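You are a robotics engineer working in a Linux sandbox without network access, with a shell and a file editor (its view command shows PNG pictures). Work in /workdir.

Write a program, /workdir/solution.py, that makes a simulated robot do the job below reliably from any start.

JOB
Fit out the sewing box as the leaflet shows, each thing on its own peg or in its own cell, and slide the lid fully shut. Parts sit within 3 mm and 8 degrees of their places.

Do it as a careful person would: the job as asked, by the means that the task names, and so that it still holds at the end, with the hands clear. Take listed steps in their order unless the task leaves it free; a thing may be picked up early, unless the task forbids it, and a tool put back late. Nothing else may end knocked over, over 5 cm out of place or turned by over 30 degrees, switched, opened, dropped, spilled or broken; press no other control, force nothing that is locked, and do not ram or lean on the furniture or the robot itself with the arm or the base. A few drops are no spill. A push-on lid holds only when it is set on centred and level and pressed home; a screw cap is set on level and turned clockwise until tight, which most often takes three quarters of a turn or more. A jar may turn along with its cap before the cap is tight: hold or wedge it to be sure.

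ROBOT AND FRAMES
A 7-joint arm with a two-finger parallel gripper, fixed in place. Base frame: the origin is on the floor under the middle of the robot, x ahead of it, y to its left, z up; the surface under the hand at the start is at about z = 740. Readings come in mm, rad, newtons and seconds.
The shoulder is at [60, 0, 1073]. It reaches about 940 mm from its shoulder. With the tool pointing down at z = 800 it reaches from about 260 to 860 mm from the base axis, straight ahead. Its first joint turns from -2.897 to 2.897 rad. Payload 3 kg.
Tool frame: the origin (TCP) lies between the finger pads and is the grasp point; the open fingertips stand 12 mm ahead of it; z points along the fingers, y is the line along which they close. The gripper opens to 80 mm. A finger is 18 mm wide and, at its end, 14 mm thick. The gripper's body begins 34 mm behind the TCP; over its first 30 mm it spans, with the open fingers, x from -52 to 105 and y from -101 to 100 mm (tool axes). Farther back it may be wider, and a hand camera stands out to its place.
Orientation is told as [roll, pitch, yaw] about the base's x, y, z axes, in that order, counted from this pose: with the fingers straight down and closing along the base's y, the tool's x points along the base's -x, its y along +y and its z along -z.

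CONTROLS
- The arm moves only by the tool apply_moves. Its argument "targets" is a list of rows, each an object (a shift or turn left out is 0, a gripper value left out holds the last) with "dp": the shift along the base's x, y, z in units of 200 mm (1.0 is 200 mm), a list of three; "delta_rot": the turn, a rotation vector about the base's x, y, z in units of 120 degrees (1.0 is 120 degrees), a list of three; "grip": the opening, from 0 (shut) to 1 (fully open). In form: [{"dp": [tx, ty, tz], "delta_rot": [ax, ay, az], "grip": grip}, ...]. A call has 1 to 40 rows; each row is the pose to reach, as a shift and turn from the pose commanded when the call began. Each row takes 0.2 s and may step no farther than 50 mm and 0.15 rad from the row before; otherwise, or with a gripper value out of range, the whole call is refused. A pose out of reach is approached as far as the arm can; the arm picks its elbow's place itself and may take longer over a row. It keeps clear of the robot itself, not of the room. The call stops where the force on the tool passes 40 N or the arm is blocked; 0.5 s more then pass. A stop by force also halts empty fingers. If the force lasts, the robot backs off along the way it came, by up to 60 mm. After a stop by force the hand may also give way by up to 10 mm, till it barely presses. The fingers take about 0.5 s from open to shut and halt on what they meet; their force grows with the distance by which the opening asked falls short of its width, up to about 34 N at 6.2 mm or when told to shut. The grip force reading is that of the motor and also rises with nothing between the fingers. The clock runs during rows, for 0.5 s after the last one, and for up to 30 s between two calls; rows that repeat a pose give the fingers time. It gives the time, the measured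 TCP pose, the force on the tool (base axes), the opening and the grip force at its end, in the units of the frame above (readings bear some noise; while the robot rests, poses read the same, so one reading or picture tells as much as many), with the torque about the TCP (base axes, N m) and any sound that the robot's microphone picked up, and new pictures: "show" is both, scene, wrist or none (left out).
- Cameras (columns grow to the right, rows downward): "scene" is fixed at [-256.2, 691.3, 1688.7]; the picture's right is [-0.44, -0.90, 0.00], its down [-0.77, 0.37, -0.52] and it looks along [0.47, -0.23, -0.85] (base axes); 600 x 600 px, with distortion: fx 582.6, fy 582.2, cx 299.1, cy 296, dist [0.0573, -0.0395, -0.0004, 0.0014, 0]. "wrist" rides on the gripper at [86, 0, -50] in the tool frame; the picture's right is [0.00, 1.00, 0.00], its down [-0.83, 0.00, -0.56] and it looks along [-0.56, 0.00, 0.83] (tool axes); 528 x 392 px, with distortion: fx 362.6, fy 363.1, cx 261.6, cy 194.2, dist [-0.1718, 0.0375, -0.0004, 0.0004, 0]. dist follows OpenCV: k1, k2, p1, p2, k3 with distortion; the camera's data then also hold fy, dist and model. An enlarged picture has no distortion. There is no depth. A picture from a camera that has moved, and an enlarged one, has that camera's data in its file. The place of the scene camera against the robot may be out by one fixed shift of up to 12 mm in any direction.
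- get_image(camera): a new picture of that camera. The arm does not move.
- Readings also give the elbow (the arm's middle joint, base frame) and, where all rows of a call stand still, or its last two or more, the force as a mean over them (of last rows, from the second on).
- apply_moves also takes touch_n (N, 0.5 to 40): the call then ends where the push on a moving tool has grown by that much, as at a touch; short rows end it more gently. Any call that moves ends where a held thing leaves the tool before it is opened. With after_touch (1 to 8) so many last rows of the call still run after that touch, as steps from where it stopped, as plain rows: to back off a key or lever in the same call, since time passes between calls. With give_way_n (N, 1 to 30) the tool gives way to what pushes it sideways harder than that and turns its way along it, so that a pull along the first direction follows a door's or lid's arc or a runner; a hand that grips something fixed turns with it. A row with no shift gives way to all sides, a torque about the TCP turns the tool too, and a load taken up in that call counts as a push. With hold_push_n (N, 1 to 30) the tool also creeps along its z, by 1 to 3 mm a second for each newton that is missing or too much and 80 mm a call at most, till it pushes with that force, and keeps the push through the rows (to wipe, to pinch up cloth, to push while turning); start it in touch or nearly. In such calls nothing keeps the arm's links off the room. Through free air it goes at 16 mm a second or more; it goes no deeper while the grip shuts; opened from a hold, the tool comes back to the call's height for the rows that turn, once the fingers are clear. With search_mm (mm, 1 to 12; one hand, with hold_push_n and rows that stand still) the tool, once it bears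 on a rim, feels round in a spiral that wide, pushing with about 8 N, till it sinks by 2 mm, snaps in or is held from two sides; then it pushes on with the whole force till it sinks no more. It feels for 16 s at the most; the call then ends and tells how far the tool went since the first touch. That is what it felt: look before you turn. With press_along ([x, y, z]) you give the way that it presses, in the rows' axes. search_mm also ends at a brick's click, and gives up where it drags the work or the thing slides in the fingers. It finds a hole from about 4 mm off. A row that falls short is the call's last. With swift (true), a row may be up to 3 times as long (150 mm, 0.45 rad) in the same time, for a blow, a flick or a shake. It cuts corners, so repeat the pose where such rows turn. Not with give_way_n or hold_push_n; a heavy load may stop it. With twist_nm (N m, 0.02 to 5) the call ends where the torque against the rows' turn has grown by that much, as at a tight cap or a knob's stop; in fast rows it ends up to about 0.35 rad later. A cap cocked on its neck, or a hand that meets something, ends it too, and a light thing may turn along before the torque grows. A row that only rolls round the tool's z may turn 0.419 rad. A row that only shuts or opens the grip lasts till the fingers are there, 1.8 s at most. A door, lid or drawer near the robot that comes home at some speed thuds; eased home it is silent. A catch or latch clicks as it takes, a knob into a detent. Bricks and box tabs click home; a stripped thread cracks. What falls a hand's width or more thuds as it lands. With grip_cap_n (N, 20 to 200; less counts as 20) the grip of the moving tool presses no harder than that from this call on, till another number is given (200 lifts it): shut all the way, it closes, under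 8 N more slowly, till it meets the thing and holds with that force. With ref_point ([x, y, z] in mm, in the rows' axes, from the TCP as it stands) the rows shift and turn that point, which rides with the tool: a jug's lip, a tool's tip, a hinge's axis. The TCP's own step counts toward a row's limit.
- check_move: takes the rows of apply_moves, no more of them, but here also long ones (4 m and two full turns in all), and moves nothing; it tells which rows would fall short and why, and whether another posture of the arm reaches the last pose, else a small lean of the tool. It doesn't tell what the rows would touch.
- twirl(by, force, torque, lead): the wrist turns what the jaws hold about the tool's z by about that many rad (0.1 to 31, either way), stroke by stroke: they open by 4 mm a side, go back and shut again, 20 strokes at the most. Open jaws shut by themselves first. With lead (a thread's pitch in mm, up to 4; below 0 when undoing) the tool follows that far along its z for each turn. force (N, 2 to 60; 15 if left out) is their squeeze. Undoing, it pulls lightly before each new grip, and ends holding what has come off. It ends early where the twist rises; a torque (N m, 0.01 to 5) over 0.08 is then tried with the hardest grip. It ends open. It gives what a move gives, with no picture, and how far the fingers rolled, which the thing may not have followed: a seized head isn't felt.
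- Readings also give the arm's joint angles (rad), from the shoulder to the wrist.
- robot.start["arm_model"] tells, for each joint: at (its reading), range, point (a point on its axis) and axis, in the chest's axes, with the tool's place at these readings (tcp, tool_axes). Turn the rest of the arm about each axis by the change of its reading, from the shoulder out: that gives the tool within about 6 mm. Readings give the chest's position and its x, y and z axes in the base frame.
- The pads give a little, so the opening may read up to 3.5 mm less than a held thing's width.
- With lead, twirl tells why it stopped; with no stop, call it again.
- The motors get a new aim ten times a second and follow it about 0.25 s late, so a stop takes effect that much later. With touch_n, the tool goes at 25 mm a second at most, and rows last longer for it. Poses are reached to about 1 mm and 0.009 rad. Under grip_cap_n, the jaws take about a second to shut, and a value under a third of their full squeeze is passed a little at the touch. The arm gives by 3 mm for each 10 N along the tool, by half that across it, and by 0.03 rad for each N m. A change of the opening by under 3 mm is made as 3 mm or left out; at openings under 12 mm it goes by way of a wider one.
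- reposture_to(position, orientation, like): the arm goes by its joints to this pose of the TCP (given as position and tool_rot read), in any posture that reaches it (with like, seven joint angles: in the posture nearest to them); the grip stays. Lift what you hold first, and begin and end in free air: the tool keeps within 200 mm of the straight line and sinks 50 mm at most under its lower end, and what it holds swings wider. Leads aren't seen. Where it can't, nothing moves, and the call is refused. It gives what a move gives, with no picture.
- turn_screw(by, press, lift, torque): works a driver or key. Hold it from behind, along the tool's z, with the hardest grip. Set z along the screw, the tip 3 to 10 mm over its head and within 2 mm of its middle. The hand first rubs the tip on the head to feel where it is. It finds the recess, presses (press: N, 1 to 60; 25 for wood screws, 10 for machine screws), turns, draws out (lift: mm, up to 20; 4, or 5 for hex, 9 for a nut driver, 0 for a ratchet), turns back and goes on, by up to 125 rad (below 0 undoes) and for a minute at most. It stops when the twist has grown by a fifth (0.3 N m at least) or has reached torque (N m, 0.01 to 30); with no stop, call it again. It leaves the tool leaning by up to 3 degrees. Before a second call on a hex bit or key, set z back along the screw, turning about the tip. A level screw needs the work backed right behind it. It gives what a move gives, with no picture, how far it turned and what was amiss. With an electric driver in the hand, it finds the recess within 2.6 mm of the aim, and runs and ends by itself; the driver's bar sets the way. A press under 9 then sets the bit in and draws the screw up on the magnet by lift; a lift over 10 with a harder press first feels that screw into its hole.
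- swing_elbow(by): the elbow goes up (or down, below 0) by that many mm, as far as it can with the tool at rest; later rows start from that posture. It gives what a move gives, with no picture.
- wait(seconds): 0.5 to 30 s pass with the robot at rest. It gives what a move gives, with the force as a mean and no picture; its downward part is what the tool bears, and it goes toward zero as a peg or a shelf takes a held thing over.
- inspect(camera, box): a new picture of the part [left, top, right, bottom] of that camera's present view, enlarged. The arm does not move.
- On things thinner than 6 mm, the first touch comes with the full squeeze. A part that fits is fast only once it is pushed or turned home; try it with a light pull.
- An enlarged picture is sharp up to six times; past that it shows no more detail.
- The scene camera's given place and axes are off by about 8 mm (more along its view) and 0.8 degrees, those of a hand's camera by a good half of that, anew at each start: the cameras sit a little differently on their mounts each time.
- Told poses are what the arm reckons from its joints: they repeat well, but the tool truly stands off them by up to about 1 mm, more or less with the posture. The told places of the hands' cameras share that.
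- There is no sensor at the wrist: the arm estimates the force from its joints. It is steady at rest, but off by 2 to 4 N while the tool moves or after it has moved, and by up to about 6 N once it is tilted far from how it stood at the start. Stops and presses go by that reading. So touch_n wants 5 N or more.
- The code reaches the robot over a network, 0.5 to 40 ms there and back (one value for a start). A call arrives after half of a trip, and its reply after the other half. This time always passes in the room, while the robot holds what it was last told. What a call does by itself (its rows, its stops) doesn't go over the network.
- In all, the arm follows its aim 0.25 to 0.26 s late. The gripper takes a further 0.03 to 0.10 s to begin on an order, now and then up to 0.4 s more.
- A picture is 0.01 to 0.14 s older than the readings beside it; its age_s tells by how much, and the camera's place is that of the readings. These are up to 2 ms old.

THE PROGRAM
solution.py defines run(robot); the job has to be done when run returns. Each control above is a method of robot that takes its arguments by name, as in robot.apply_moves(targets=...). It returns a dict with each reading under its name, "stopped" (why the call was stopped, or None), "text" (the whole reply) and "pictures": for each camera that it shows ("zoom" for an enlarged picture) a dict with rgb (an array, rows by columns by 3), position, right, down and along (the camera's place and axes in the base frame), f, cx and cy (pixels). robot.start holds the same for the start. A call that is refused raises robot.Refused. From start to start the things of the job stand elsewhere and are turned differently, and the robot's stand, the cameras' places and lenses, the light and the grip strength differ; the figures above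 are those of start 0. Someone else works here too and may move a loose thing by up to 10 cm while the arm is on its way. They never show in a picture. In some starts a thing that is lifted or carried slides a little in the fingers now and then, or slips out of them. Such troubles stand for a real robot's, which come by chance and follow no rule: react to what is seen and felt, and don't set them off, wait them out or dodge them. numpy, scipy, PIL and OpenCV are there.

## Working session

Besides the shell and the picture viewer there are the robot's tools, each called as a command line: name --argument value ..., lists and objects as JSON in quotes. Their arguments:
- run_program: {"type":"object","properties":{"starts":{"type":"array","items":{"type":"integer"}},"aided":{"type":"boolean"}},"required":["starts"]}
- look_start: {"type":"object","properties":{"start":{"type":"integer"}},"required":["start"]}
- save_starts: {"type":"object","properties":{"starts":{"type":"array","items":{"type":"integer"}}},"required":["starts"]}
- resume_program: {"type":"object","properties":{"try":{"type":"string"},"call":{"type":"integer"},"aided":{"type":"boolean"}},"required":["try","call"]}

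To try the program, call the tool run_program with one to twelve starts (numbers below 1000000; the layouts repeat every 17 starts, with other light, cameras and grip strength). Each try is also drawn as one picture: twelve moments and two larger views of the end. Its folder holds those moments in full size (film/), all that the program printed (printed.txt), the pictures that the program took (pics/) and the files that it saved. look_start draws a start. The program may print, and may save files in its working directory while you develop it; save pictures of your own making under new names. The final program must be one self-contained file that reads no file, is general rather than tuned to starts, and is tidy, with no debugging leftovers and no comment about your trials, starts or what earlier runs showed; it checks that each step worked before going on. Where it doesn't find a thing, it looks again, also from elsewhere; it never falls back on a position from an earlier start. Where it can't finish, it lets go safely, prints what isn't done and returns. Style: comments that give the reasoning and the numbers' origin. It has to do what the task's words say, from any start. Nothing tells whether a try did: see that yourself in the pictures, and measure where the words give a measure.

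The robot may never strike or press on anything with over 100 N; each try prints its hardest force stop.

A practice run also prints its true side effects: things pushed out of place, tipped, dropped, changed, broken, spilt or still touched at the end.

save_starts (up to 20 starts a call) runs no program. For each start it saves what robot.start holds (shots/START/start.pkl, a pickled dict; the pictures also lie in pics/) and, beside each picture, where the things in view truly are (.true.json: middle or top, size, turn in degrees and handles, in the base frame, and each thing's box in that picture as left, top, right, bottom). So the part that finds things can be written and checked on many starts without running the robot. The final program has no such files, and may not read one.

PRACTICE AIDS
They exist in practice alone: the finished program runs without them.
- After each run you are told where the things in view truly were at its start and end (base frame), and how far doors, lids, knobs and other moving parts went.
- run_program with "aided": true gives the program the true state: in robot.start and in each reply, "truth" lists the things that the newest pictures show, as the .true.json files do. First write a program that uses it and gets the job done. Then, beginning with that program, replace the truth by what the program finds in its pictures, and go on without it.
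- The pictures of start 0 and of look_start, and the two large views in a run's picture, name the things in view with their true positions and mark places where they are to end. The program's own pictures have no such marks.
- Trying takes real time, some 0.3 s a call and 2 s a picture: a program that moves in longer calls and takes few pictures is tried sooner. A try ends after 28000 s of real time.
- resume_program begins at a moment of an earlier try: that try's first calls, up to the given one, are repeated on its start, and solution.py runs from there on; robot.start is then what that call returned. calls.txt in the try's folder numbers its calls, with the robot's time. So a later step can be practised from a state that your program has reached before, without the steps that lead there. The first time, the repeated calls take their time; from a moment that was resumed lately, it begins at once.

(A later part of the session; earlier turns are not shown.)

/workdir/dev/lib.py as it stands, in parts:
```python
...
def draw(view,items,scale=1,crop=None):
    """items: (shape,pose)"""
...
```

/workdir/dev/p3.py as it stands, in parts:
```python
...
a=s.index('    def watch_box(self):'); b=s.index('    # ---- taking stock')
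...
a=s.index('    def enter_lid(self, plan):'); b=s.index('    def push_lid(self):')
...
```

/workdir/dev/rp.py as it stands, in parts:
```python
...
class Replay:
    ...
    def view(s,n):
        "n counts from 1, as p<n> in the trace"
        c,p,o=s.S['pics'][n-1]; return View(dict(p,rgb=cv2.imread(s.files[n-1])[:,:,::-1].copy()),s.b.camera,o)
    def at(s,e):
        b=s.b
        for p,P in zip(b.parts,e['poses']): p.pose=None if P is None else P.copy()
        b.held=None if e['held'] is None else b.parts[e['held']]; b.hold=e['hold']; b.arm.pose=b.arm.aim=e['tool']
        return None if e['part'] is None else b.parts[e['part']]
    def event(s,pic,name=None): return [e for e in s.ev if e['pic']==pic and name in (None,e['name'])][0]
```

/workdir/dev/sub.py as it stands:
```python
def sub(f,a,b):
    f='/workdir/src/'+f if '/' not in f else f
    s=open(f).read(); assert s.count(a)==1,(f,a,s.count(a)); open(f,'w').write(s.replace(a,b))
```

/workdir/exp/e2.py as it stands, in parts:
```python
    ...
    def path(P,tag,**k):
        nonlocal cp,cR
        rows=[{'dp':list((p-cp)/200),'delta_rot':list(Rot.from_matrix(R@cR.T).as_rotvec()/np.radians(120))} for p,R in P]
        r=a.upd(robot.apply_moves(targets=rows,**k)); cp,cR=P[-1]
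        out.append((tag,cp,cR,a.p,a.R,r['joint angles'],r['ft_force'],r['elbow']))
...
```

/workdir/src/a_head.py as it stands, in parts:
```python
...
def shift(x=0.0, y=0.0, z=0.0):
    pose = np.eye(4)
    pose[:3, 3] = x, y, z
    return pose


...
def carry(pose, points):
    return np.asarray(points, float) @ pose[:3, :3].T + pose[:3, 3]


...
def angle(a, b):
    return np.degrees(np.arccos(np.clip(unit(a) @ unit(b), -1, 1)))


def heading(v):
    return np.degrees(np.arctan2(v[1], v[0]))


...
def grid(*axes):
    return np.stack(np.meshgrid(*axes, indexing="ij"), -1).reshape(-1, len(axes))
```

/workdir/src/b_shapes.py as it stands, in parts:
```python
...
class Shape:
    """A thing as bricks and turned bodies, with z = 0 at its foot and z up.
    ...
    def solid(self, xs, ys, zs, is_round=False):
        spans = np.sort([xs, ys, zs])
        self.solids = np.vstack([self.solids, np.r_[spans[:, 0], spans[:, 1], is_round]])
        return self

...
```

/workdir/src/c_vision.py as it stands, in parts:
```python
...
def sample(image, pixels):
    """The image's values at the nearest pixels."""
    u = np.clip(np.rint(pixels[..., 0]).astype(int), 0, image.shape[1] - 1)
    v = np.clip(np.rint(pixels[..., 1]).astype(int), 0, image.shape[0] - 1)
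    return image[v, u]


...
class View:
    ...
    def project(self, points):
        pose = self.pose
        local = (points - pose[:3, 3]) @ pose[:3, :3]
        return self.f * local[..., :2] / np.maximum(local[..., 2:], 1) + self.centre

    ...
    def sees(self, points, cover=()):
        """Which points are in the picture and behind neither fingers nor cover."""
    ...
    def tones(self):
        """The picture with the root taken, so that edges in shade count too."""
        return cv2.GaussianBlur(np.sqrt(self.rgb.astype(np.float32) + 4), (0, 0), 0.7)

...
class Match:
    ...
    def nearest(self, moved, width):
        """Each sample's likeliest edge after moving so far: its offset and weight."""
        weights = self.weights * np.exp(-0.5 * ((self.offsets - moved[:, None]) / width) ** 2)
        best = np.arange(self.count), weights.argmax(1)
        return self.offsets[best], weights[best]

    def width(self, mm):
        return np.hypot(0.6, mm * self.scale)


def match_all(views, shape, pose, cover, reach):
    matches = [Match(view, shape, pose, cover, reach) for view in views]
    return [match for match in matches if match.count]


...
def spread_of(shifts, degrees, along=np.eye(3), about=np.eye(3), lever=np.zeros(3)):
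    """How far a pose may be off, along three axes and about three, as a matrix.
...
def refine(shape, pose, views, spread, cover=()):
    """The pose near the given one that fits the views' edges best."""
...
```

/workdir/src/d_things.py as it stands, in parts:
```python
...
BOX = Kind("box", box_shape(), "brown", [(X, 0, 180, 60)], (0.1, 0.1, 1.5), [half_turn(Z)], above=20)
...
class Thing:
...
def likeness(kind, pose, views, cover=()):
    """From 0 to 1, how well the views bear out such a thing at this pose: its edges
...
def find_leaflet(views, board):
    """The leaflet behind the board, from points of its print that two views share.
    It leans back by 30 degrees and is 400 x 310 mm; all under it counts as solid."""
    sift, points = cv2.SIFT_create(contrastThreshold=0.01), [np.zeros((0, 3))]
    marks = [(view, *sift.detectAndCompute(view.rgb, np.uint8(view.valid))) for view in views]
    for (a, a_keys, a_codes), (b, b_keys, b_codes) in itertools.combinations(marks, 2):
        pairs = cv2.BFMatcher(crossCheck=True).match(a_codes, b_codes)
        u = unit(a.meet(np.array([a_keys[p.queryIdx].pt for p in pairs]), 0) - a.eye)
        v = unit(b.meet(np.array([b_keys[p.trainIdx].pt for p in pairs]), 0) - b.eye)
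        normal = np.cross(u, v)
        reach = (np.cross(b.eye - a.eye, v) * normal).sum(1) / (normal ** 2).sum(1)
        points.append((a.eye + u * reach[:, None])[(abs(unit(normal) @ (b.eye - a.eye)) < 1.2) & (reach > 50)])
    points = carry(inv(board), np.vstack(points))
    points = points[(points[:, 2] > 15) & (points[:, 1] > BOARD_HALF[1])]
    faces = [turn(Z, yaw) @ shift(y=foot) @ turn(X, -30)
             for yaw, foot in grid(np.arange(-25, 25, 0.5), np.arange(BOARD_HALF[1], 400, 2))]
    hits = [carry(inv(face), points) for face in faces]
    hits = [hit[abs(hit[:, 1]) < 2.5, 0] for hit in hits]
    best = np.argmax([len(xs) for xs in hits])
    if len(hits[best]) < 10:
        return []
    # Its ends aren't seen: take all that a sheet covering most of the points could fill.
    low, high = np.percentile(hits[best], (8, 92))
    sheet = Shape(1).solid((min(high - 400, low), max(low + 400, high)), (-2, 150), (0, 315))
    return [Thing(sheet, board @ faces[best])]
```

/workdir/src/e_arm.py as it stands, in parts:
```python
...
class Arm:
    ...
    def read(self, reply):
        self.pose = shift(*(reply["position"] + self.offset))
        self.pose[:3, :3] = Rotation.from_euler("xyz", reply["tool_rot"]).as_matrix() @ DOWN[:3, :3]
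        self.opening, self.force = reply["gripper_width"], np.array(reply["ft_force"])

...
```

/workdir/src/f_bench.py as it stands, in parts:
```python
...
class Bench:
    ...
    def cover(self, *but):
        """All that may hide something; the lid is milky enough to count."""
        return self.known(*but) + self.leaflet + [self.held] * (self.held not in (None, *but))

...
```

View /workdir/runs/015_start0/film.png

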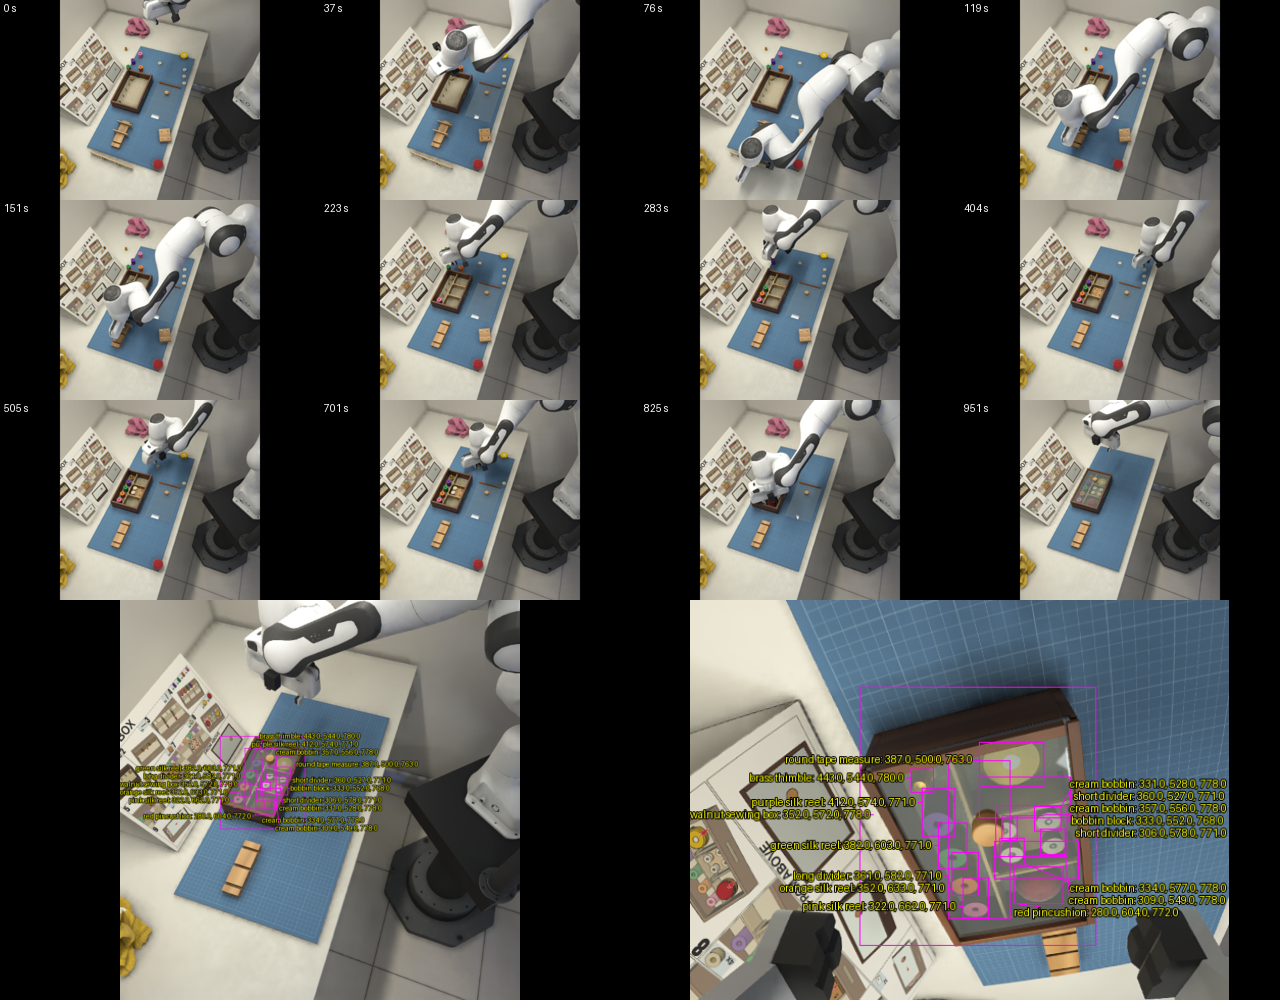

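```bash
cd /workdir && grep -v "grasp True\|  hold" runs/015_start1/trace.txt | cut -c1-170
```

```text
[59s p16] locate divider holder find0.61 find0.65 find0.64 find0.73,0.65,0.60 fit0.57 find0.57 [-250.2  -37.9    9.2] tilt 0 yaw 135 
[59s p16] stock box [390.5 460.2 747.8] offset [ 0.1  1.3 -0.5]  leaflet 1 missing []
[65s p18] locate long divider fit0.55 find0.55 [-297.6  -38.7   23.4] tilt 0 yaw 45 | est-true [ 1.2 -0.  -0.5] tilt 0 yaw 45.0
[65s p18]   plan final=True cost 0.5 grip 0.0 w 5 rooms [8.1 6.1] (tilt 0 spin 98 r 652) (tilt 0 spin 36 r 581)
[91s p20]   let go off home [-0.3  0.3  0.9] force [-0.5 -0.2 -1. ]
[99s p22] locate long divider fit0.49 find0.49 HOME err 0.8 mm 0.1 deg [ 0.1  0.3 -0.8] | est-true [ 0.4  0.5 -1. ] tilt 0 yaw -45.0
[110s p24] locate short divider fit0.44 find0.44 [-250.6  -37.7   21.2] tilt 0 yaw 45 | est-true [ 0.8  0.7 -2.8] tilt 0 yaw 45.0
[110s p24]   plan final=True cost 0.6 grip 0.6 w 5 rooms [10. 10.] (tilt 0 spin -78 r 624) (tilt 0 spin -59 r 546)
[130s p26]   let go off home [-0.   0.   0.1] force [-0.2 -0.9  0.3]
[138s p28] locate short divider fit0.39 find0.39,0.24,0.23 HOME err 0.6 mm 0.5 deg [-0.5 -0.2 -0.3] | est-true [ 0.8 -1.  -0.7] tilt 0 yaw 45.0
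[148s p30] locate short divider fit0.47 find0.47 [-200.2  -38.3   24.2] tilt 0 yaw 45 | est-true [ 1.2 -0.4 -0.1] tilt 0 yaw 45.0
[148s p30]   plan final=True cost 0.0 grip 0.0 w 5 rooms [ 8.6 10. ] (tilt 0 spin -74 r 597) (tilt 0 spin -51 r 534)
[167s p32]    STOP stopped in row 11: the force on the tool changed by as much as was asked; the commanded pose now lies on the r [397.1, 413.9, 788.9] [-2.2, -1.9, 2.6] 
[186s p34]    STOP stopped in row 11: the force on the tool changed by as much as was asked; the commanded pose now lies on the r [396.2, 412.9, 788.8] [-1.6, -1.3, -1.7]
[196s p35]    STOP stopped in row 12: the force on the tool changed by as much as was asked; the commanded pose now lies on the r [396.2, 412.1, 789.0] [-1.6, 0.4, -1.5] 
[197s p36]   track box True 0.63 [389.9 457.3 747.8] -45.9
[206s p37]   track box True 0.59 [390.9 457.6 747.9] -45.8
[222s p38]    STOP stopped in row 12: the force on the tool changed by as much as was asked; the commanded pose now lies on the r [553.1, 237.0, 783.8] [-2.5, -0.5, 0.8] 
[222s p38]   let go off home [ -10.5 -232.4   -0.6] force [-2.5 -0.5  0.8]
[229s p40] locate short divider fit0.58 find0.60 [269.5 -38.1  17.5] tilt 0 yaw -0 | est-true [ 0.5 -0.2 -0.9] tilt 0 yaw 0.0
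[229s p40]   plan final=True cost 0.0 grip 0.0 w 5 rooms [10. 10.] (tilt 0 spin -71 r 546) (tilt 0 spin -52 r 532)
[242s p42]   track box True 0.60 [390.1 457.1 748. ] -46.1
[250s p42]   let go off home [0.5 0.1 1.8] force [-1.6 -1.8  0.4]
[258s p44] locate short divider fit0.38 find0.37,0.22,0.20 HOME err 1.2 mm 0.2 deg [ 1.2 -0.1 -0.1] | est-true [ 1.8  0.5 -0.3] tilt 0 yaw 44.0
[267s p46] locate pink reel fit0.55 find0.55 [338.6  58.9  18.3] tilt 0 yaw 0 | est-true [ 0.1 -1.  -0.3] tilt 0 yaw -7.0
[267s p46]   plan final=True cost 11.7 grip 4.9 w 25.9 rooms [10.  3.] (tilt 15 spin -53 r 655) (tilt 15 spin -17 r 622)
[285s p48]   let go off home [-0.   0.4 25.7] force [-0.7 -1.7 -1.6]
[295s p50] locate pink reel fit0.60 HOME err 0.6 mm 0.1 deg [ 0.4  0.4 -0.2] | est-true [ 1.1  0.1 -0.1] tilt 0 yaw 66.0
[302s p52] locate orange reel fit0.53 find0.53 [263.4 124.1   4.1] tilt 90 yaw 123 | est-true [ 0.6 -0.4 -0.3] tilt 90 yaw 123.0
[302s p52]   plan final=False cost inf grip 4.9 w 25.9 rooms [0. 0.] (tilt 135 spin 137 r 719) (tilt 135 spin -70 r 517)
[309s p54] locate green reel fit0.62 [345.4 232.4   8.7] tilt 0 yaw 0 | est-true [ 0.6 -1.6 -1. ] tilt 0 yaw -94.0
[309s p54]   plan final=False cost inf grip 4.9 w 25.9 rooms [-65.3   0. ] (tilt 45 spin -72 r 816) (tilt 135 spin -70 r 517)
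[317s p56] locate purple reel fit0.62 [ 45.1 115.1   9.1] tilt 0 yaw 0 | est-true [ 0.9 -0.2 -0.1] tilt 0 yaw -151.0
[317s p56]   plan final=True cost 0.6 grip 0.4 w 25.9 rooms [10.   7.2] (tilt 0 spin -49 r 672) (tilt 0 spin -51 r 600)
[337s p58]   let go off home [-0.   0.3  0.7] force [-0.5 -0.6 -1.5]
[345s p60] locate purple reel fit0.60 HOME err 0.7 mm 0.1 deg [ 0.   0.5 -0.5] | est-true [ 1.3 -0.5 -0.6] tilt 0 yaw -152.0
[351s p62] locate thimble fit0.58 find0.57 [194.1  -8.2  10.2] tilt 0 yaw -0 | est-true [ 0.4  0.  -1. ] tilt 0 yaw 33.0
[351s p62]   plan final=True cost 9.9 grip 1.4 w 16.5 rooms [9.9 1.4] (tilt 0 spin 41 r 554) (tilt 0 spin -47 r 598)
[371s p64]   let go off home [-0.1 -0.6  9.8] force [-0.1 -0.9  0.7]
[378s p66] locate thimble fit0.36 find0.17,0.17 HOME err 1.0 mm 0.1 deg [ 0.2 -0.7 -0.7] | est-true [ 1.1 -0.3 -0.4] tilt 0 yaw -43.0
[387s p68] locate bobbin block fit0.56 find0.56 [-198.7 -145.3   14.5] tilt 0 yaw 142 | est-true [1.7 0.2 0. ] tilt 0 yaw 142.0
[387s p68]   plan final=True cost 11.3 grip 1.9 w 36.2 rooms [10.   5.6] (tilt 0 spin 108 r 524) (tilt 0 spin -56 r 518)
[412s p70]   let go off home [-0.4 -0.2 16.5] force [ 0.  -1.2 -1.4]
[421s p72] locate bobbin block fit0.36 find0.36 HOME err 1.7 mm 0.2 deg [-0.7 -1.4 -0.3] | est-true [0.6 0.1 0.3] tilt 0 yaw -46.0
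[430s p74] locate bobbin fit0.71 [ 231.5 -132.5    6.2] tilt 0 yaw 0 | est-true [ 0.5 -0.2 -0.6] tilt 0 yaw 127.0
[430s p74]   plan final=True cost 12.1 grip 4.9 w 20.2 rooms [6.6 1.9] (tilt 15 spin -102 r 440) (tilt 15 spin 3 r 555)
[453s p76]   let go off home [-0.1  0.2 12.1] force [-0.6 -2.5  0.5]
[462s p78] locate bobbin fit0.57 find0.57 HOME err 1.0 mm 0.0 deg [0.5 0.3 0.8] | est-true [ 1.3  0.2 -0.6] tilt 0 yaw -99.0
[469s p80] locate bobbin fit0.67 [ 154.8 -235.1    6. ] tilt 0 yaw 0 | est-true [ 0.9 -0.  -0.6] tilt 0 yaw -158.0
[469s p80]   plan final=True cost 12.3 grip 4.9 w 20.2 rooms [6.7 1.9] (tilt 15 spin 25 r 325) (tilt 15 spin 66 r 550)
[487s p82]   let go off home [-0.1 -0.2 11.7] force [-2.7 -2.5  0.8]
[495s p84] locate bobbin fit0.49 find0.49 HOME err 0.8 mm 0.0 deg [ 0.6 -0.   0.5] | est-true [ 1.3  0.1 -1. ] tilt 0 yaw -94.0
[503s p86] locate bobbin fit0.58 find0.58 [ 356.4 -262.2    6.1] tilt 0 yaw -0 | est-true [ 0.5 -0.  -0.5] tilt 0 yaw -136.0
[503s p86]   plan final=True cost 17.6 grip 4.9 w 20.2 rooms [9.1 0.9] (tilt 0 spin -93 r 388) (tilt 0 spin -58 r 520)
[526s p88]   let go off home [ 0.2 -0.1 11.3] force [-1.5 -0.8  0.8]
[535s p90] locate bobbin fit0.57 find0.57 HOME err 1.3 mm 0.1 deg [-0.7  0.2  1. ] | est-true [ 1.3  0.6 -0.7] tilt 0 yaw -46.0
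[543s p92] locate bobbin fit0.52 find0.52 [  68.3 -278.8   -2.6] tilt 0 yaw -0 | est-true [ 0.9  0.6 -0.3] tilt 0 yaw -59.0
[543s p92]   plan final=False cost 22.3 grip 0.4 w 20.2 rooms [0.8 2. ] (tilt 0 spin -51 r 277) (tilt 0 spin -72 r 541)
[563s p94]    STOP stopped in row 12: the force on the tool changed by as much as was asked; the commanded pose now lies on the r [540.0, 247.9, 763.8] [-1.7, -1.1, 1.5] 
[563s p94]   let go off home [238.8  11.6 -20.7] force [-1.7 -1.1  1.5]
[571s p96] locate bobbin fit0.64 [254.3 -34.8   7.1] tilt 0 yaw -45 | est-true [ 0.8 -0.2  0.1] tilt 0 yaw -104.0
[571s p96]   plan final=True cost 20.5 grip 4.9 w 20.2 rooms [9.7 0.8] (tilt 0 spin 33 r 541) (tilt 0 spin -39 r 514)
[584s p98]   track box False 0.17 [390.2 456.6 747.9] -46.3
[590s p100] locate box fit0.64 [ 0.   0.  29.5] tilt 0 yaw -46 | est-true [ 0.8 -0.   0.2] tilt 0 yaw -46.0
[590s p100]   track bobbin block True 0.25 [389.8 457.  748.7] -46.2
[600s p101]   let go off home [ 0.  -0.  11.7] force [-2.  -0.2 -0.5]
[609s p103] locate bobbin fit0.50 find0.49 HOME err 1.2 mm 0.1 deg [-0.  -0.3  1.2] | est-true [1.3 1.  0.5] tilt 0 yaw -149.0
[616s p105] locate tape measure fit0.72 [ 291.  -167.     9.3] tilt 0 yaw 0 | est-true [ 0.6 -0.4  0.2] tilt 0 yaw 53.0
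[628s p108]   tab [ 291.  -167.     9.3] tilt 0 yaw 26 | est-true [ 0.6 -0.4  0.2] tilt 0 yaw 53.0
[628s p108]   plan final=True cost 20.3 grip 2.8 w 50 rooms [9.1 1.7] (tilt 15 spin 103 r 430) (tilt 15 spin 2 r 530)
[654s p110]   let go off home [ 0.5 -0.3 24.2] force [-1.9  0.1  0.3]
[662s p112] locate tape measure fit0.68 HOME err 0.8 mm 0.0 deg [ 0.4 -0.6 -0.3] | est-true [0.8 0.6 0.8] tilt 0 yaw -19.0
[670s p114] locate pincushion fit0.43 find0.43 [-356.1 -166.8   16.9] tilt 0 yaw -0 | est-true [ 1.1  0.7 -1. ] tilt 0 yaw -75.0
[670s p114]   plan final=True cost 20.9 grip 2.8 w 49.6 rooms [6.8 1.8] (tilt 15 spin 32 r 599) (tilt 15 spin 67 r 557)
[690s p116]   let go off home [ 0.4  0.5 25.2] force [-0.7  0.5 -0.9]
[698s p118] locate pincushion fit0.52 find0.52 HOME err 1.4 mm 0.0 deg [ 0.5  0.3 -1.2] | est-true [ 1.2  0.9 -0.2] tilt 0 yaw -70.0
[721s p123] locate orange reel fit0.40 fit0.40 fit0.32 fit0.54 fit0.54 find0.54 [263.5 124.4   3.9] tilt 90 yaw 123 | est-true [1.1 0.4 1. ] tilt 90 yaw 123.0
[721s p123]   plan final=False cost inf grip 4.9 w 25.9 rooms [0. 0.] (tilt 135 spin 137 r 720) (tilt 135 spin -73 r 522)
[728s p125] locate green reel fit0.61 [345.6 233.1   8.3] tilt 0 yaw 0 | est-true [ 1.4 -0.5  0.3] tilt 0 yaw -94.0
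[728s p125]   plan final=False cost inf grip 4.9 w 25.9 rooms [-65.8   0. ] (tilt 45 spin -72 r 817) (tilt 135 spin -73 r 522)
[728s p125] recheck fit0.62 fit0.56 fit0.30 fit0.49 fit0.47 fit0.53 fit0.53 fit0.56 fit0.51 ['0.8', '0.6', '1.2', '0.5', '316.8', '394.7', '1.0', '1.4', '1.5', '0.5', '0.
[732s p125] end cpu 91s mem 240 MB
```

View /workdir/runs/015_start1/film.png

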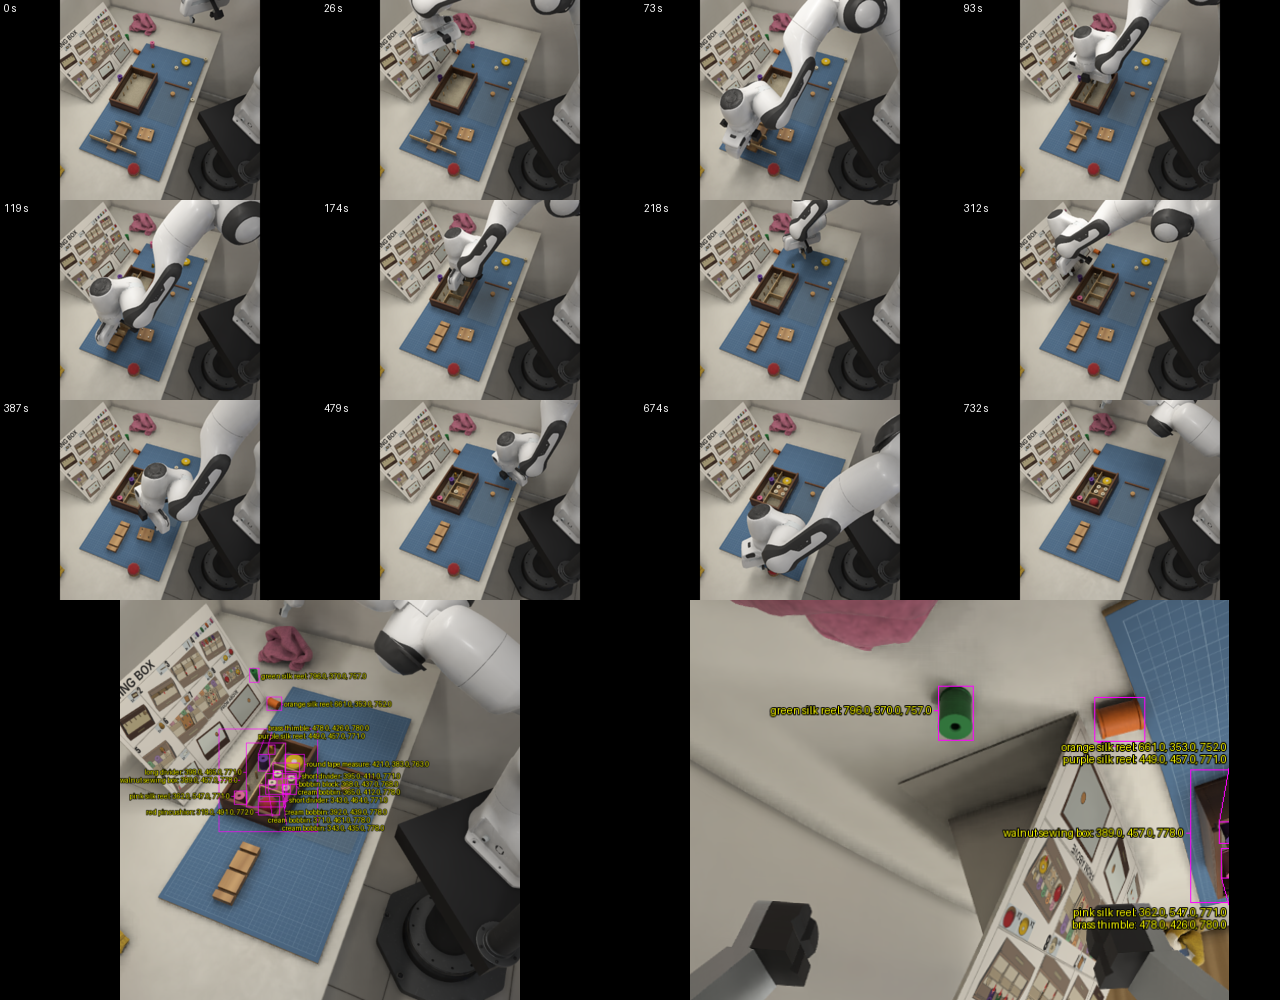

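```bash
cd /workdir && sed -n '/p30\]/,/p44\]/p' runs/015_start1/trace.txt | cut -c1-210; cat > dev/v1.py <<'E'
from rp import *
R=Replay('015_start1'); b=R.b
ims=[]
for n in (32,34,98):
    e=[e for e in R.ev if e['pic']==n and e['name'] in('hold','track')][0]; R.at(e); v=R.view(n)
    ims.append(draw(v,[(b.box.shape,b.box.pose),(b.held.shape,b.held.pose)],1.0))
cv2.imwrite('/workdir/v/a.png',np.hstack(ims))
print([ (t.shape.solids, (inv(b.box.pose)@t.pose)[:3,3]) for t in b.leaflet])
E
cd dev && OMP_NUM_THREADS=1 timeout 100 python3 v1.py
```

```text
[148s p30] locate short divider fit0.47 find0.47 [-200.2  -38.3   24.2] tilt 0 yaw 45 | est-true [ 1.2 -0.4 -0.1] tilt 0 yaw 45.0
[148s p30]   plan final=True cost 0.0 grip 0.0 w 5 rooms [ 8.6 10. ] (tilt 0 spin -74 r 597) (tilt 0 spin -51 r 534)
[155s p31]   grasp True opening 4.2
[160s p32]   hold 0.35 moved [-0.6 -0.2 -1.8] turned [-0.3 -4.1 -0.4] | est-true [1.2 0.1 1.9] tilt 1 yaw 45.0
[167s p32]    STOP stopped in row 11: the force on the tool changed by as much as was asked; the commanded pose now lies on the r [397.1, 413.9, 788.9] [-2.2, -1.9, 2.6] 4.2 []
[169s p33]   hold 0.42 moved [0. 0. 0.] turned [ 0.1 -0.4 -0.1] | est-true [ 0.6 -0.3  1.7] tilt 3 yaw 45.0
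[178s p34]   hold 0.42 moved [ 0.   0.  -0.1] turned [ 0.  -0.4 -0. ] | est-true [ 1.4 -0.8  1.7] tilt 4 yaw 45.0
[186s p34]    STOP stopped in row 11: the force on the tool changed by as much as was asked; the commanded pose now lies on the r [396.2, 412.9, 788.8] [-1.6, -1.3, -1.7] 4.2 []
[188s p35]   hold 0.41 moved [ 0.  -0.  -0.1] turned [ 0.1 -0.3  0. ] | est-true [ 1.1 -0.4  1.6] tilt 4 yaw 44.0
[196s p35]    STOP stopped in row 12: the force on the tool changed by as much as was asked; the commanded pose now lies on the r [396.2, 412.1, 789.0] [-1.6, 0.4, -1.5] 4.2 []
[197s p36]   hold 0.41 moved [ 0.   0.  -0.1] turned [-0.  -0.3 -0. ] | est-true [ 0.2 -0.5  1.7] tilt 3 yaw 44.0
[197s p36]   track box True 0.63 [389.9 457.3 747.8] -45.9
[206s p37]   hold 0.43 moved [ 0.   0.  -0.1] turned [-0.1 -0.3  0. ] | est-true [ 1.1 -0.9  1.8] tilt 4 yaw 44.0
[206s p37]   track box True 0.59 [390.9 457.6 747.9] -45.8
[218s p38]   hold 0.56 moved [ 0.  0. -0.] turned [-0.  -0.2 -0. ] | est-true [-0.3 -0.1  2.4] tilt 3 yaw -1.0
[222s p38]    STOP stopped in row 12: the force on the tool changed by as much as was asked; the commanded pose now lies on the r [553.1, 237.0, 783.8] [-2.5, -0.5, 0.8] 4.2 []
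[222s p38]   let go off home [ -10.5 -232.4   -0.6] force [-2.5 -0.5  0.8]
[229s p40] locate short divider fit0.58 find0.60 [269.5 -38.1  17.5] tilt 0 yaw -0 | est-true [ 0.5 -0.2 -0.9] tilt 0 yaw 0.0
[229s p40]   plan final=True cost 0.0 grip 0.0 w 5 rooms [10. 10.] (tilt 0 spin -71 r 546) (tilt 0 spin -52 r 532)
[238s p41]   grasp True opening 4.4
[242s p42]   hold 0.33 moved [-0.1 -0.2 -2.3] turned [-0.2 -0.8 -0.2] | est-true [ 1.1 -0.6  1.1] tilt 1 yaw 44.0
[242s p42]   track box True 0.60 [390.1 457.1 748. ] -46.1
[250s p42]   let go off home [0.5 0.1 1.8] force [-1.6 -1.8  0.4]
[258s p44] locate short divider fit0.38 find0.37,0.22,0.20 HOME err 1.2 mm 0.2 deg [ 1.2 -0.1 -0.1] | est-true [ 1.8  0.5 -0.3] tilt 0 yaw 44.0
[(array([[-291.2 ,   -2.  ,    0.  ,  269.21,  150.  ,  315.  ,    0.  ]]), array([ 13.99, 163.18,  -8.91]))]
```

View /workdir/v/a.png

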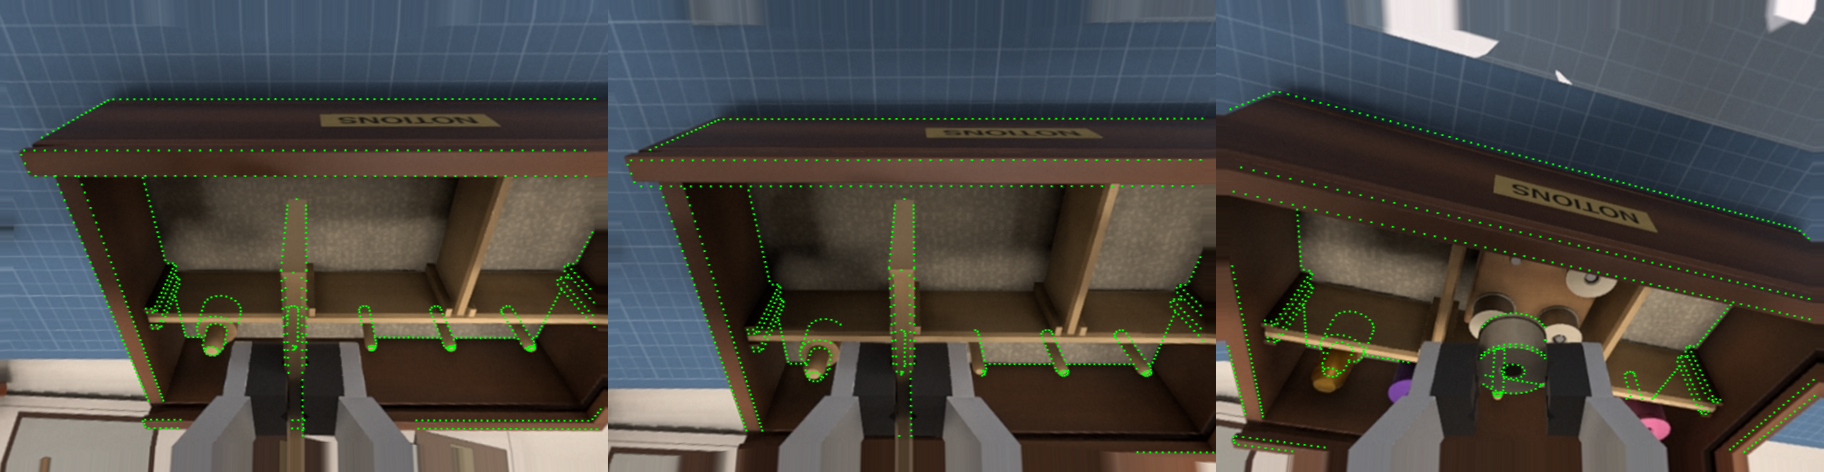

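```bash
cd /workdir && cat > dev/v2.py <<'E'
from rp import *
R=Replay('015_start1'); b=R.b
def parts(kind,pose,views,cover):
    edges, inside, outside = [], [], []
    for m in match_all(views, kind.shape, pose, cover, 1.0):
        ways = np.rint(np.angle(m.normals @ [1, 1j]) * 4 / np.pi).astype(int) % 4
        shares = np.bincount(ways)[ways] ** -0.5
        edges.append(m.nearest(np.zeros(m.count), m.width(0.3))[1] * shares / shares.mean())
        mask, core = m.view.mask(kind.colour), carry(pose, kind.core)
        inside.append(sample(mask, m.view.project(core[m.view.sees(core, cover)])) / 255)
        outside.append(1 - sample(mask, m.pixels + m.outward * (2 + m.scale))[m.outward.any(1)] / 255)
    return [(len(x),round(float(x.mean()),2)) for x in map(np.concatenate,(edges,inside,outside))]
for e in R.ev:
    if e['name']=='hold':
        R.at(e); v=R.view(e['pic']); P=refine(BOX.shape,b.box.pose,[v],spread_of((1,1,.1),(.02,.02,.33)),b.cover(b.box))
        print(e['pic'],b.held.kind.name,parts(BOX,P,[v],b.cover(b.box)),round(likeness(BOX,P,[v],b.cover(b.box)),2),(P-b.box.pose)[:3,3])
e=R.event(98,'track'); R.at(e); v=R.view(98)
im=draw(v,[(b.box.shape,b.box.pose)],2.0); im=(255*(im/255.)**0.6).astype(np.uint8)
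cv2.imwrite('/workdir/v/a.png',im)
E
cd dev && OMP_NUM_THREADS=1 timeout 100 python3 v2.py
```

```text
20 long divider [(574, 0.77), (24, 1.0), (111, 0.88)] 0.71 [ 0.01 -0.05  0.15]
26 short divider [(601, 0.69), (30, 0.78), (171, 0.96)] 0.65 [ 0.24  0.4  -0.07]
32 short divider [(591, 0.63), (24, 0.75), (175, 0.99)] 0.58 [0.08 0.38 0.27]
33 short divider [(554, 0.65), (21, 0.74), (157, 0.99)] 0.59 [-0.45 -0.74  0.03]
34 short divider [(515, 0.66), (20, 0.76), (135, 1.0)] 0.61 [-0.16 -0.69 -0.05]
35 short divider [(552, 0.67), (21, 0.73), (149, 1.0)] 0.6 [-0.62  0.01 -0.1 ]
36 short divider [(550, 0.66), (21, 0.79), (147, 1.0)] 0.64 [ 0.48 -1.24  0.09]
37 short divider [(512, 0.67), (20, 0.72), (135, 1.0)] 0.59 [1.06 0.29 0.03]Traceback (most recent call last):
  File "/workdir/dev/v2.py", line 16, in <module>
    print(e['pic'],b.held.kind.name,parts(BOX,P,[v],b.cover(b.box)),round(likeness(BOX,P,[v],b.cover(b.box)),2),(P-b.box.pose)[:3,3])
                                    ~~~~~^^^^^^^^^^^^^^^^^^^^^^^^^^
  File "/workdir/dev/v2.py", line 12, in parts
    return [(len(x),round(float(x.mean()),2)) for x in map(np.concatenate,(edges,inside,outside))]
                                                       ~~~^^^^^^^^^^^^^^^^^^^^^^^^^^^^^^^^^^^^^^^
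ValueError: need at least one array to concatenate
```

View /workdir/v/a.png

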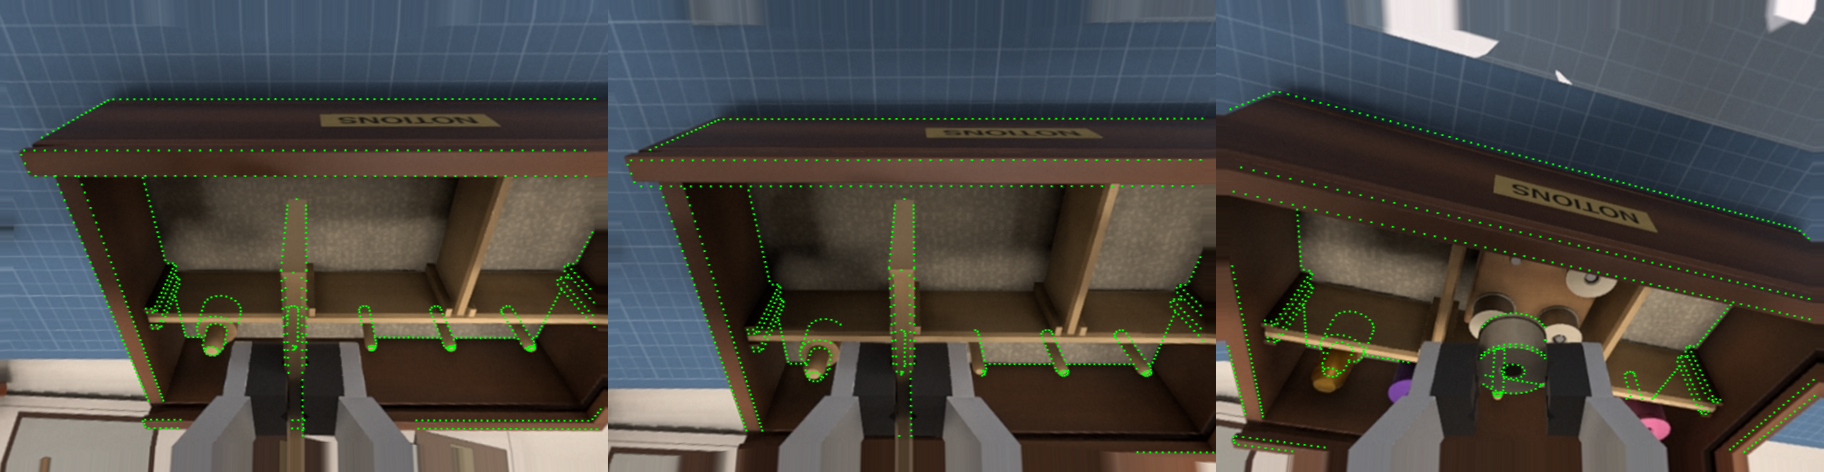

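```bash
cd /workdir && sed -i 's/for x in map(np.concatenate,(edges,inside,outside))\]/for x in map(np.concatenate,(edges,inside,outside))] if edges else None/; s/if e\[.name.\]==.hold.:/if e["name"]=="hold" and e["pic"]>40:/' dev/v2.py && sed -i 's/,2.0); im=/,1.5); im=/' dev/v2.py && cd dev && OMP_NUM_THREADS=1 timeout 100 python3 v2.py
```

```text
42 short divider [(586, 0.67), (24, 0.75), (175, 0.99)] 0.61 [-0.78 -0.52  0.11]
48 pink reel [(329, 0.73), (13, 1.0), (64, 0.89)] 0.66 [-0.25  0.02  0.1 ]
58 purple reel [(469, 0.69), (17, 1.0), (77, 1.0)] 0.67 [-0.09  0.05 -0.08]
64 thimble [(337, 0.7), (13, 1.0), (60, 1.0)] 0.68 [ 0.26 -0.01  0.08]
70 bobbin block [(482, 0.68), (27, 0.99), (154, 1.0)] 0.66 [ 0.   -0.17  0.1 ]
76 bobbin [(412, 0.76), (16, 1.0), (110, 0.9)] 0.71 [ 0.14 -0.27 -0.24]
82 bobbin [(461, 0.74), (21, 1.0), (69, 1.0)] 0.72 [-0.26  0.39  0.1 ]
88 bobbin [(426, 0.64), (30, 0.98), (132, 1.0)] 0.63 [-0.39  0.17 -0.08]
94 bobbin None 0.0 [0. 0. 0.]
98 bobbin [(455, 0.47), (31, 0.98), (139, 0.88)] 0.43 [1.37 0.56 0.04]
101 bobbin [(448, 0.57), (31, 0.99), (130, 0.99)] 0.55 [0.7  0.25 0.13]
110 tape measure [(367, 0.51), (19, 1.0), (132, 1.0)] 0.49 [-0.11  0.36  0.06]
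116 pincushion [(227, 0.68), (8, 1.0), (40, 0.84)] 0.59 [ 0.12 -0.44  0.23]
```

View /workdir/v/a.png

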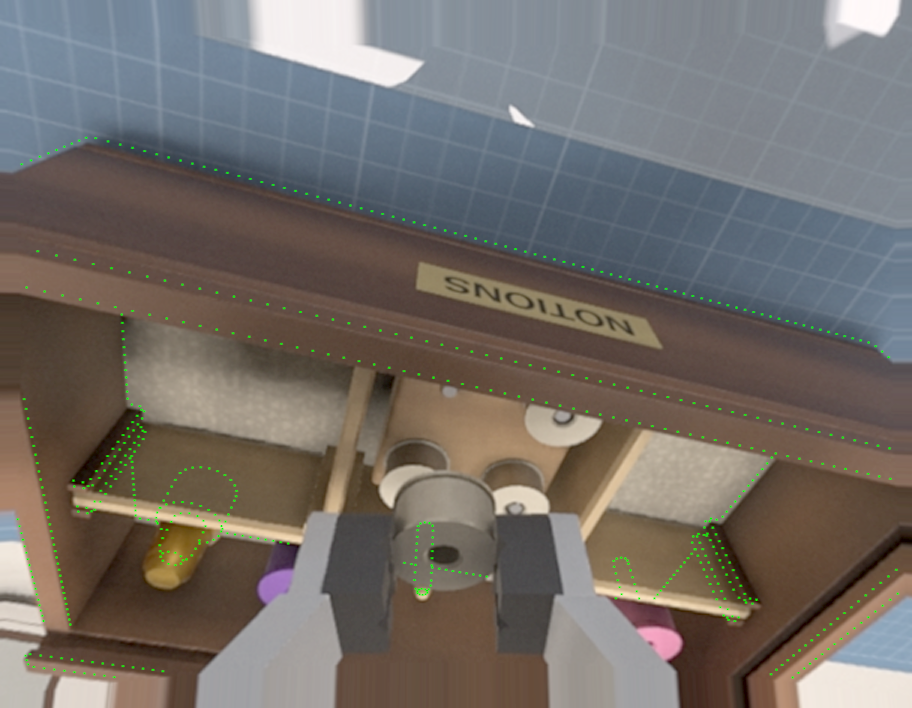

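```bash
cd /workdir && cat > dev/v3.py <<'E'
from rp import *
ims=[]
for run in ('015_start0','015_start1'):
    R=Replay(run); b=R.b; T=b.leaflet[0].pose; print(b.leaflet[0].shape.solids, (inv(b.board)@T)[:3,3], heading((inv(b.board)@T)[:3,0]))
    G=grid(np.arange(330,-10,-1.5),np.arange(-330,330,1.5)); P=carry(T,np.c_[G[:,1],0*G[:,0],G[:,0]])
    row=[]
    for n in (5,6,7,8):
        v=R.view(n); px=v.project(P); im=sample(v.rgb,px)*sample(v.valid,px)[:,None]
        row.append(im.reshape(-1,440,3)[:,:,::-1])
    ims.append(np.hstack(row))
cv2.imwrite('/workdir/v/a.png',np.vstack(ims))
E
cd dev && OMP_NUM_THREADS=1 timeout 100 python3 v3.py
```

```text
[[-278.51   -2.      0.    157.97  150.    315.      0.  ]] [  9.55 218.79   0.  ] -2.5
[[-291.2    -2.      0.    269.21  150.    315.      0.  ]] [ 19.54 248.23   0.  ] -4.499999999999999
```

View /workdir/v/a.png

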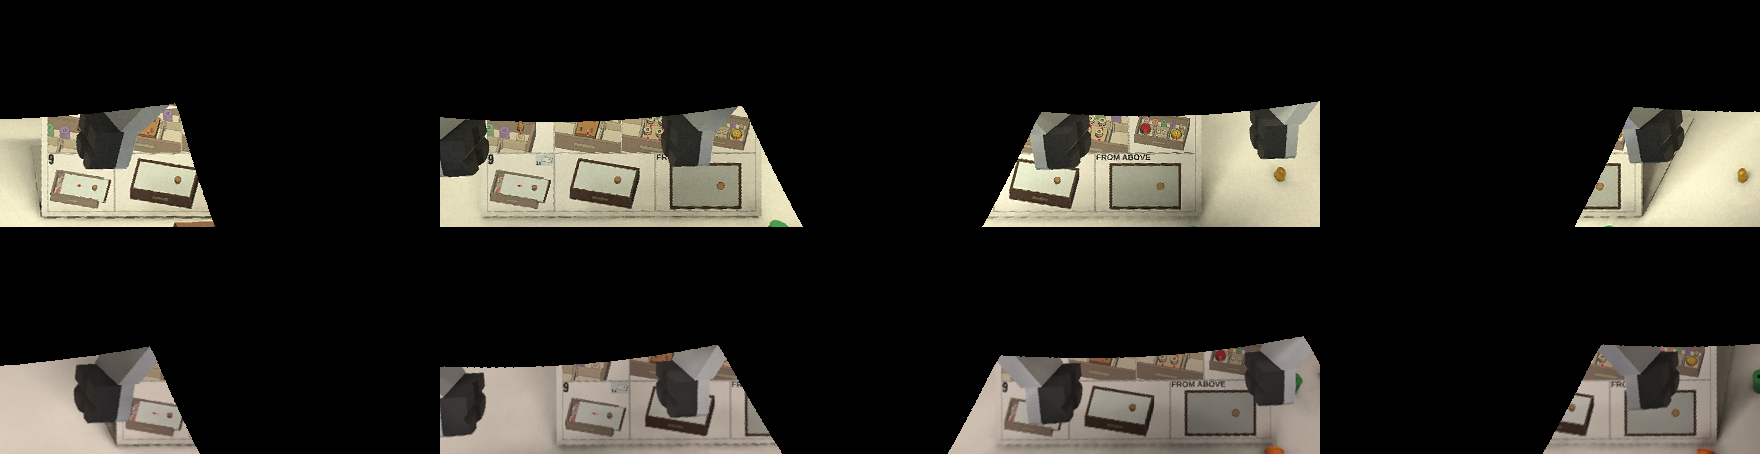

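```bash
cd /workdir && cat dev/t4.py && ls runs | head -80 | tr '\n' ' ' && python3 - <<'E'
import sys; sys.path.insert(0,'dev')
from sub import sub
s=open('src/d_things.py').read()
i=s.index("    hits = [carry(inv(face), points) for face in faces]")
s=s[:i]+'''    hits = [(abs(carry(inv(face), points)[:, 1]) < 2.5).sum() for face in faces]
    if max(hits) < 10:
        return []
    face = board @ faces[np.argmax(hits)]
    # Its pale ends hardly show, but the two dark sides of the box in its last panel do.
    sides = grid([73.5, 177.5], [0], np.arange(25, 76, 5))

    def darkness(x, view):
        points = carry(face @ shift(x), sides)
        left, on, right = (sample(view.tones[..., 1], view.project(points + off * face[:3, 0]))
                           for off in (-7, 0, 7))
        return (np.minimum(left, right) - on)[view.sees(points)].sum()

    x = max(np.arange(-250, 250, 1.5), key=lambda x: sum(darkness(x, view) for view in views))
    return [Thing(Shape(1).solid((-214, 214), (-2, 150), (0, 315)), face @ shift(x))]
'''
s=s.replace("It leans back by 30 degrees and is 400 x 310 mm; all under it counts as solid.","It leans back by 30 degrees and is 420 x 310 mm; all under it counts as solid.")
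open('src/d_things.py','w').write(s)
E
```

```text
from lib import *
exec(src('d'))
cal=pickle.load(open('cal.pkl','rb'))
N={'long divider':LONG,'short divider':SHORT,'brass thimble':THIMBLE,'bobbin block':BLOCK,'cream bobbin':BOBBIN,'red pincushion':CUSHION,'round tape measure':TAPE,**{k.colour+' silk reel':k for k in REELS}}
for s in map(int,sys.argv[1:]):
    T0=time.time()
    D,truth,c,yaw=survey(s); cam=Camera(); cam.balance(D['survey'])
    V=[View(p,cam,80) for p in D['survey']]
    rough=max((g for v in V for g in propose(BOX,BOX.usual,v,749,lambda P:np.ones(len(P),bool),())),key=lambda g:g[0])
    cam.error,B=cal[s]; things=[Thing(BOX.shape,B)]; off=B[:3,3]-[*truth[0]['centre'][:2],749]
    line=[f'box {rough[0]:.2f} {norm(rough[1][:3,3]-B[:3,3]):.0f} {wrap(2*np.degrees(rotvec(rough[1],B)[2]))/2:.1f}']
    board=find_board(V,B[2,3]); line.append(f'{norm(board[:2,3]-c[:2]):.0f}')
    F=inv(board); extra=find_clutter(V,board)+find_leaflet(V[4:],board); line.append(f'{len(extra)} {time.time()-T0:.0f}s')
    def allowed(P):
        q=carry(F,P); return (abs(q[:,0])<520)&(q[:,1]>-225)&(q[:,1]<350)&(distance(things+extra,P,1)>0)&(abs(carry(inv(B),P)[:,:2])>[118,75]).any(1)
    for kind,n in [(RACK,1),(LID,1),(LONG,1),(SHORT,2),(BLOCK,1),(TAPE,1),(CUSHION,1)]+[(k,1) for k in REELS]+[(THIMBLE,1),(BOBBIN,4)]:
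        t0=time.time(); R=search(kind,V,[B[2,3]],allowed,things+extra[-1:],n); txt=''
        for sc,P in R[:n]:
            th=Thing(kind.shape,P); things.append(th); tr=[t for t in truth if N.get(t['name']) is kind]; txt+=f' {sc*100:.0f}'
            if tr:
                t=min(tr,key=lambda t:norm(th.middle-off-t['centre'])); d=norm(th.middle-off-t['centre']); tl=angle(P[:3,2],Z)
                if kind in REELS+[BOBBIN,SHORT]: tl=min(tl,180-tl)
                bad=d>3 or abs(tl-t['tilt'])>6 or (kind is LONG and abs(wrap(heading(P[:3,0])-t['yaw']))>5)
                if bad: txt+=f"[!d{d:.0f} tilt{tl:.0f}/{t['tilt']}"+(f" yaw{wrap(heading(P[:3,0])-t['yaw']):.0f}" if kind is LONG else '')+']'
        line.append(f"{kind.name[:3]}{txt}"+(f'({R[n][0]*100:.0f})' if len(R)>n else '')+('MISSING' if len(R)<n else '')+(f' {time.time()-t0:.0f}s' if time.time()-t0>4 else ''))
    print(s,f'{time.time()-T0:.0f}s','|'.join(line),flush=True)
    mont([draw(v,[(t.shape,t.pose) for t in things[1:]]) for v in V],f'/workdir/v/s{s}.png',4,.8)
002_start1 003_start0 004_start0 005_start0 006_start0 007_start0 008_start0 009_start15 010_start17 010_start18 010_start19 010_start20 010_start21 010_start22 010_start23 010_start24 010_start25 011_start26 011_start27 011_start28 011_start29 011_start30 011_start31 011_start32 011_start33 012_start0 013_start0 013_start5 013_start7 014_start0 014_start16 014_start5 015_start0 015_start1 
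```

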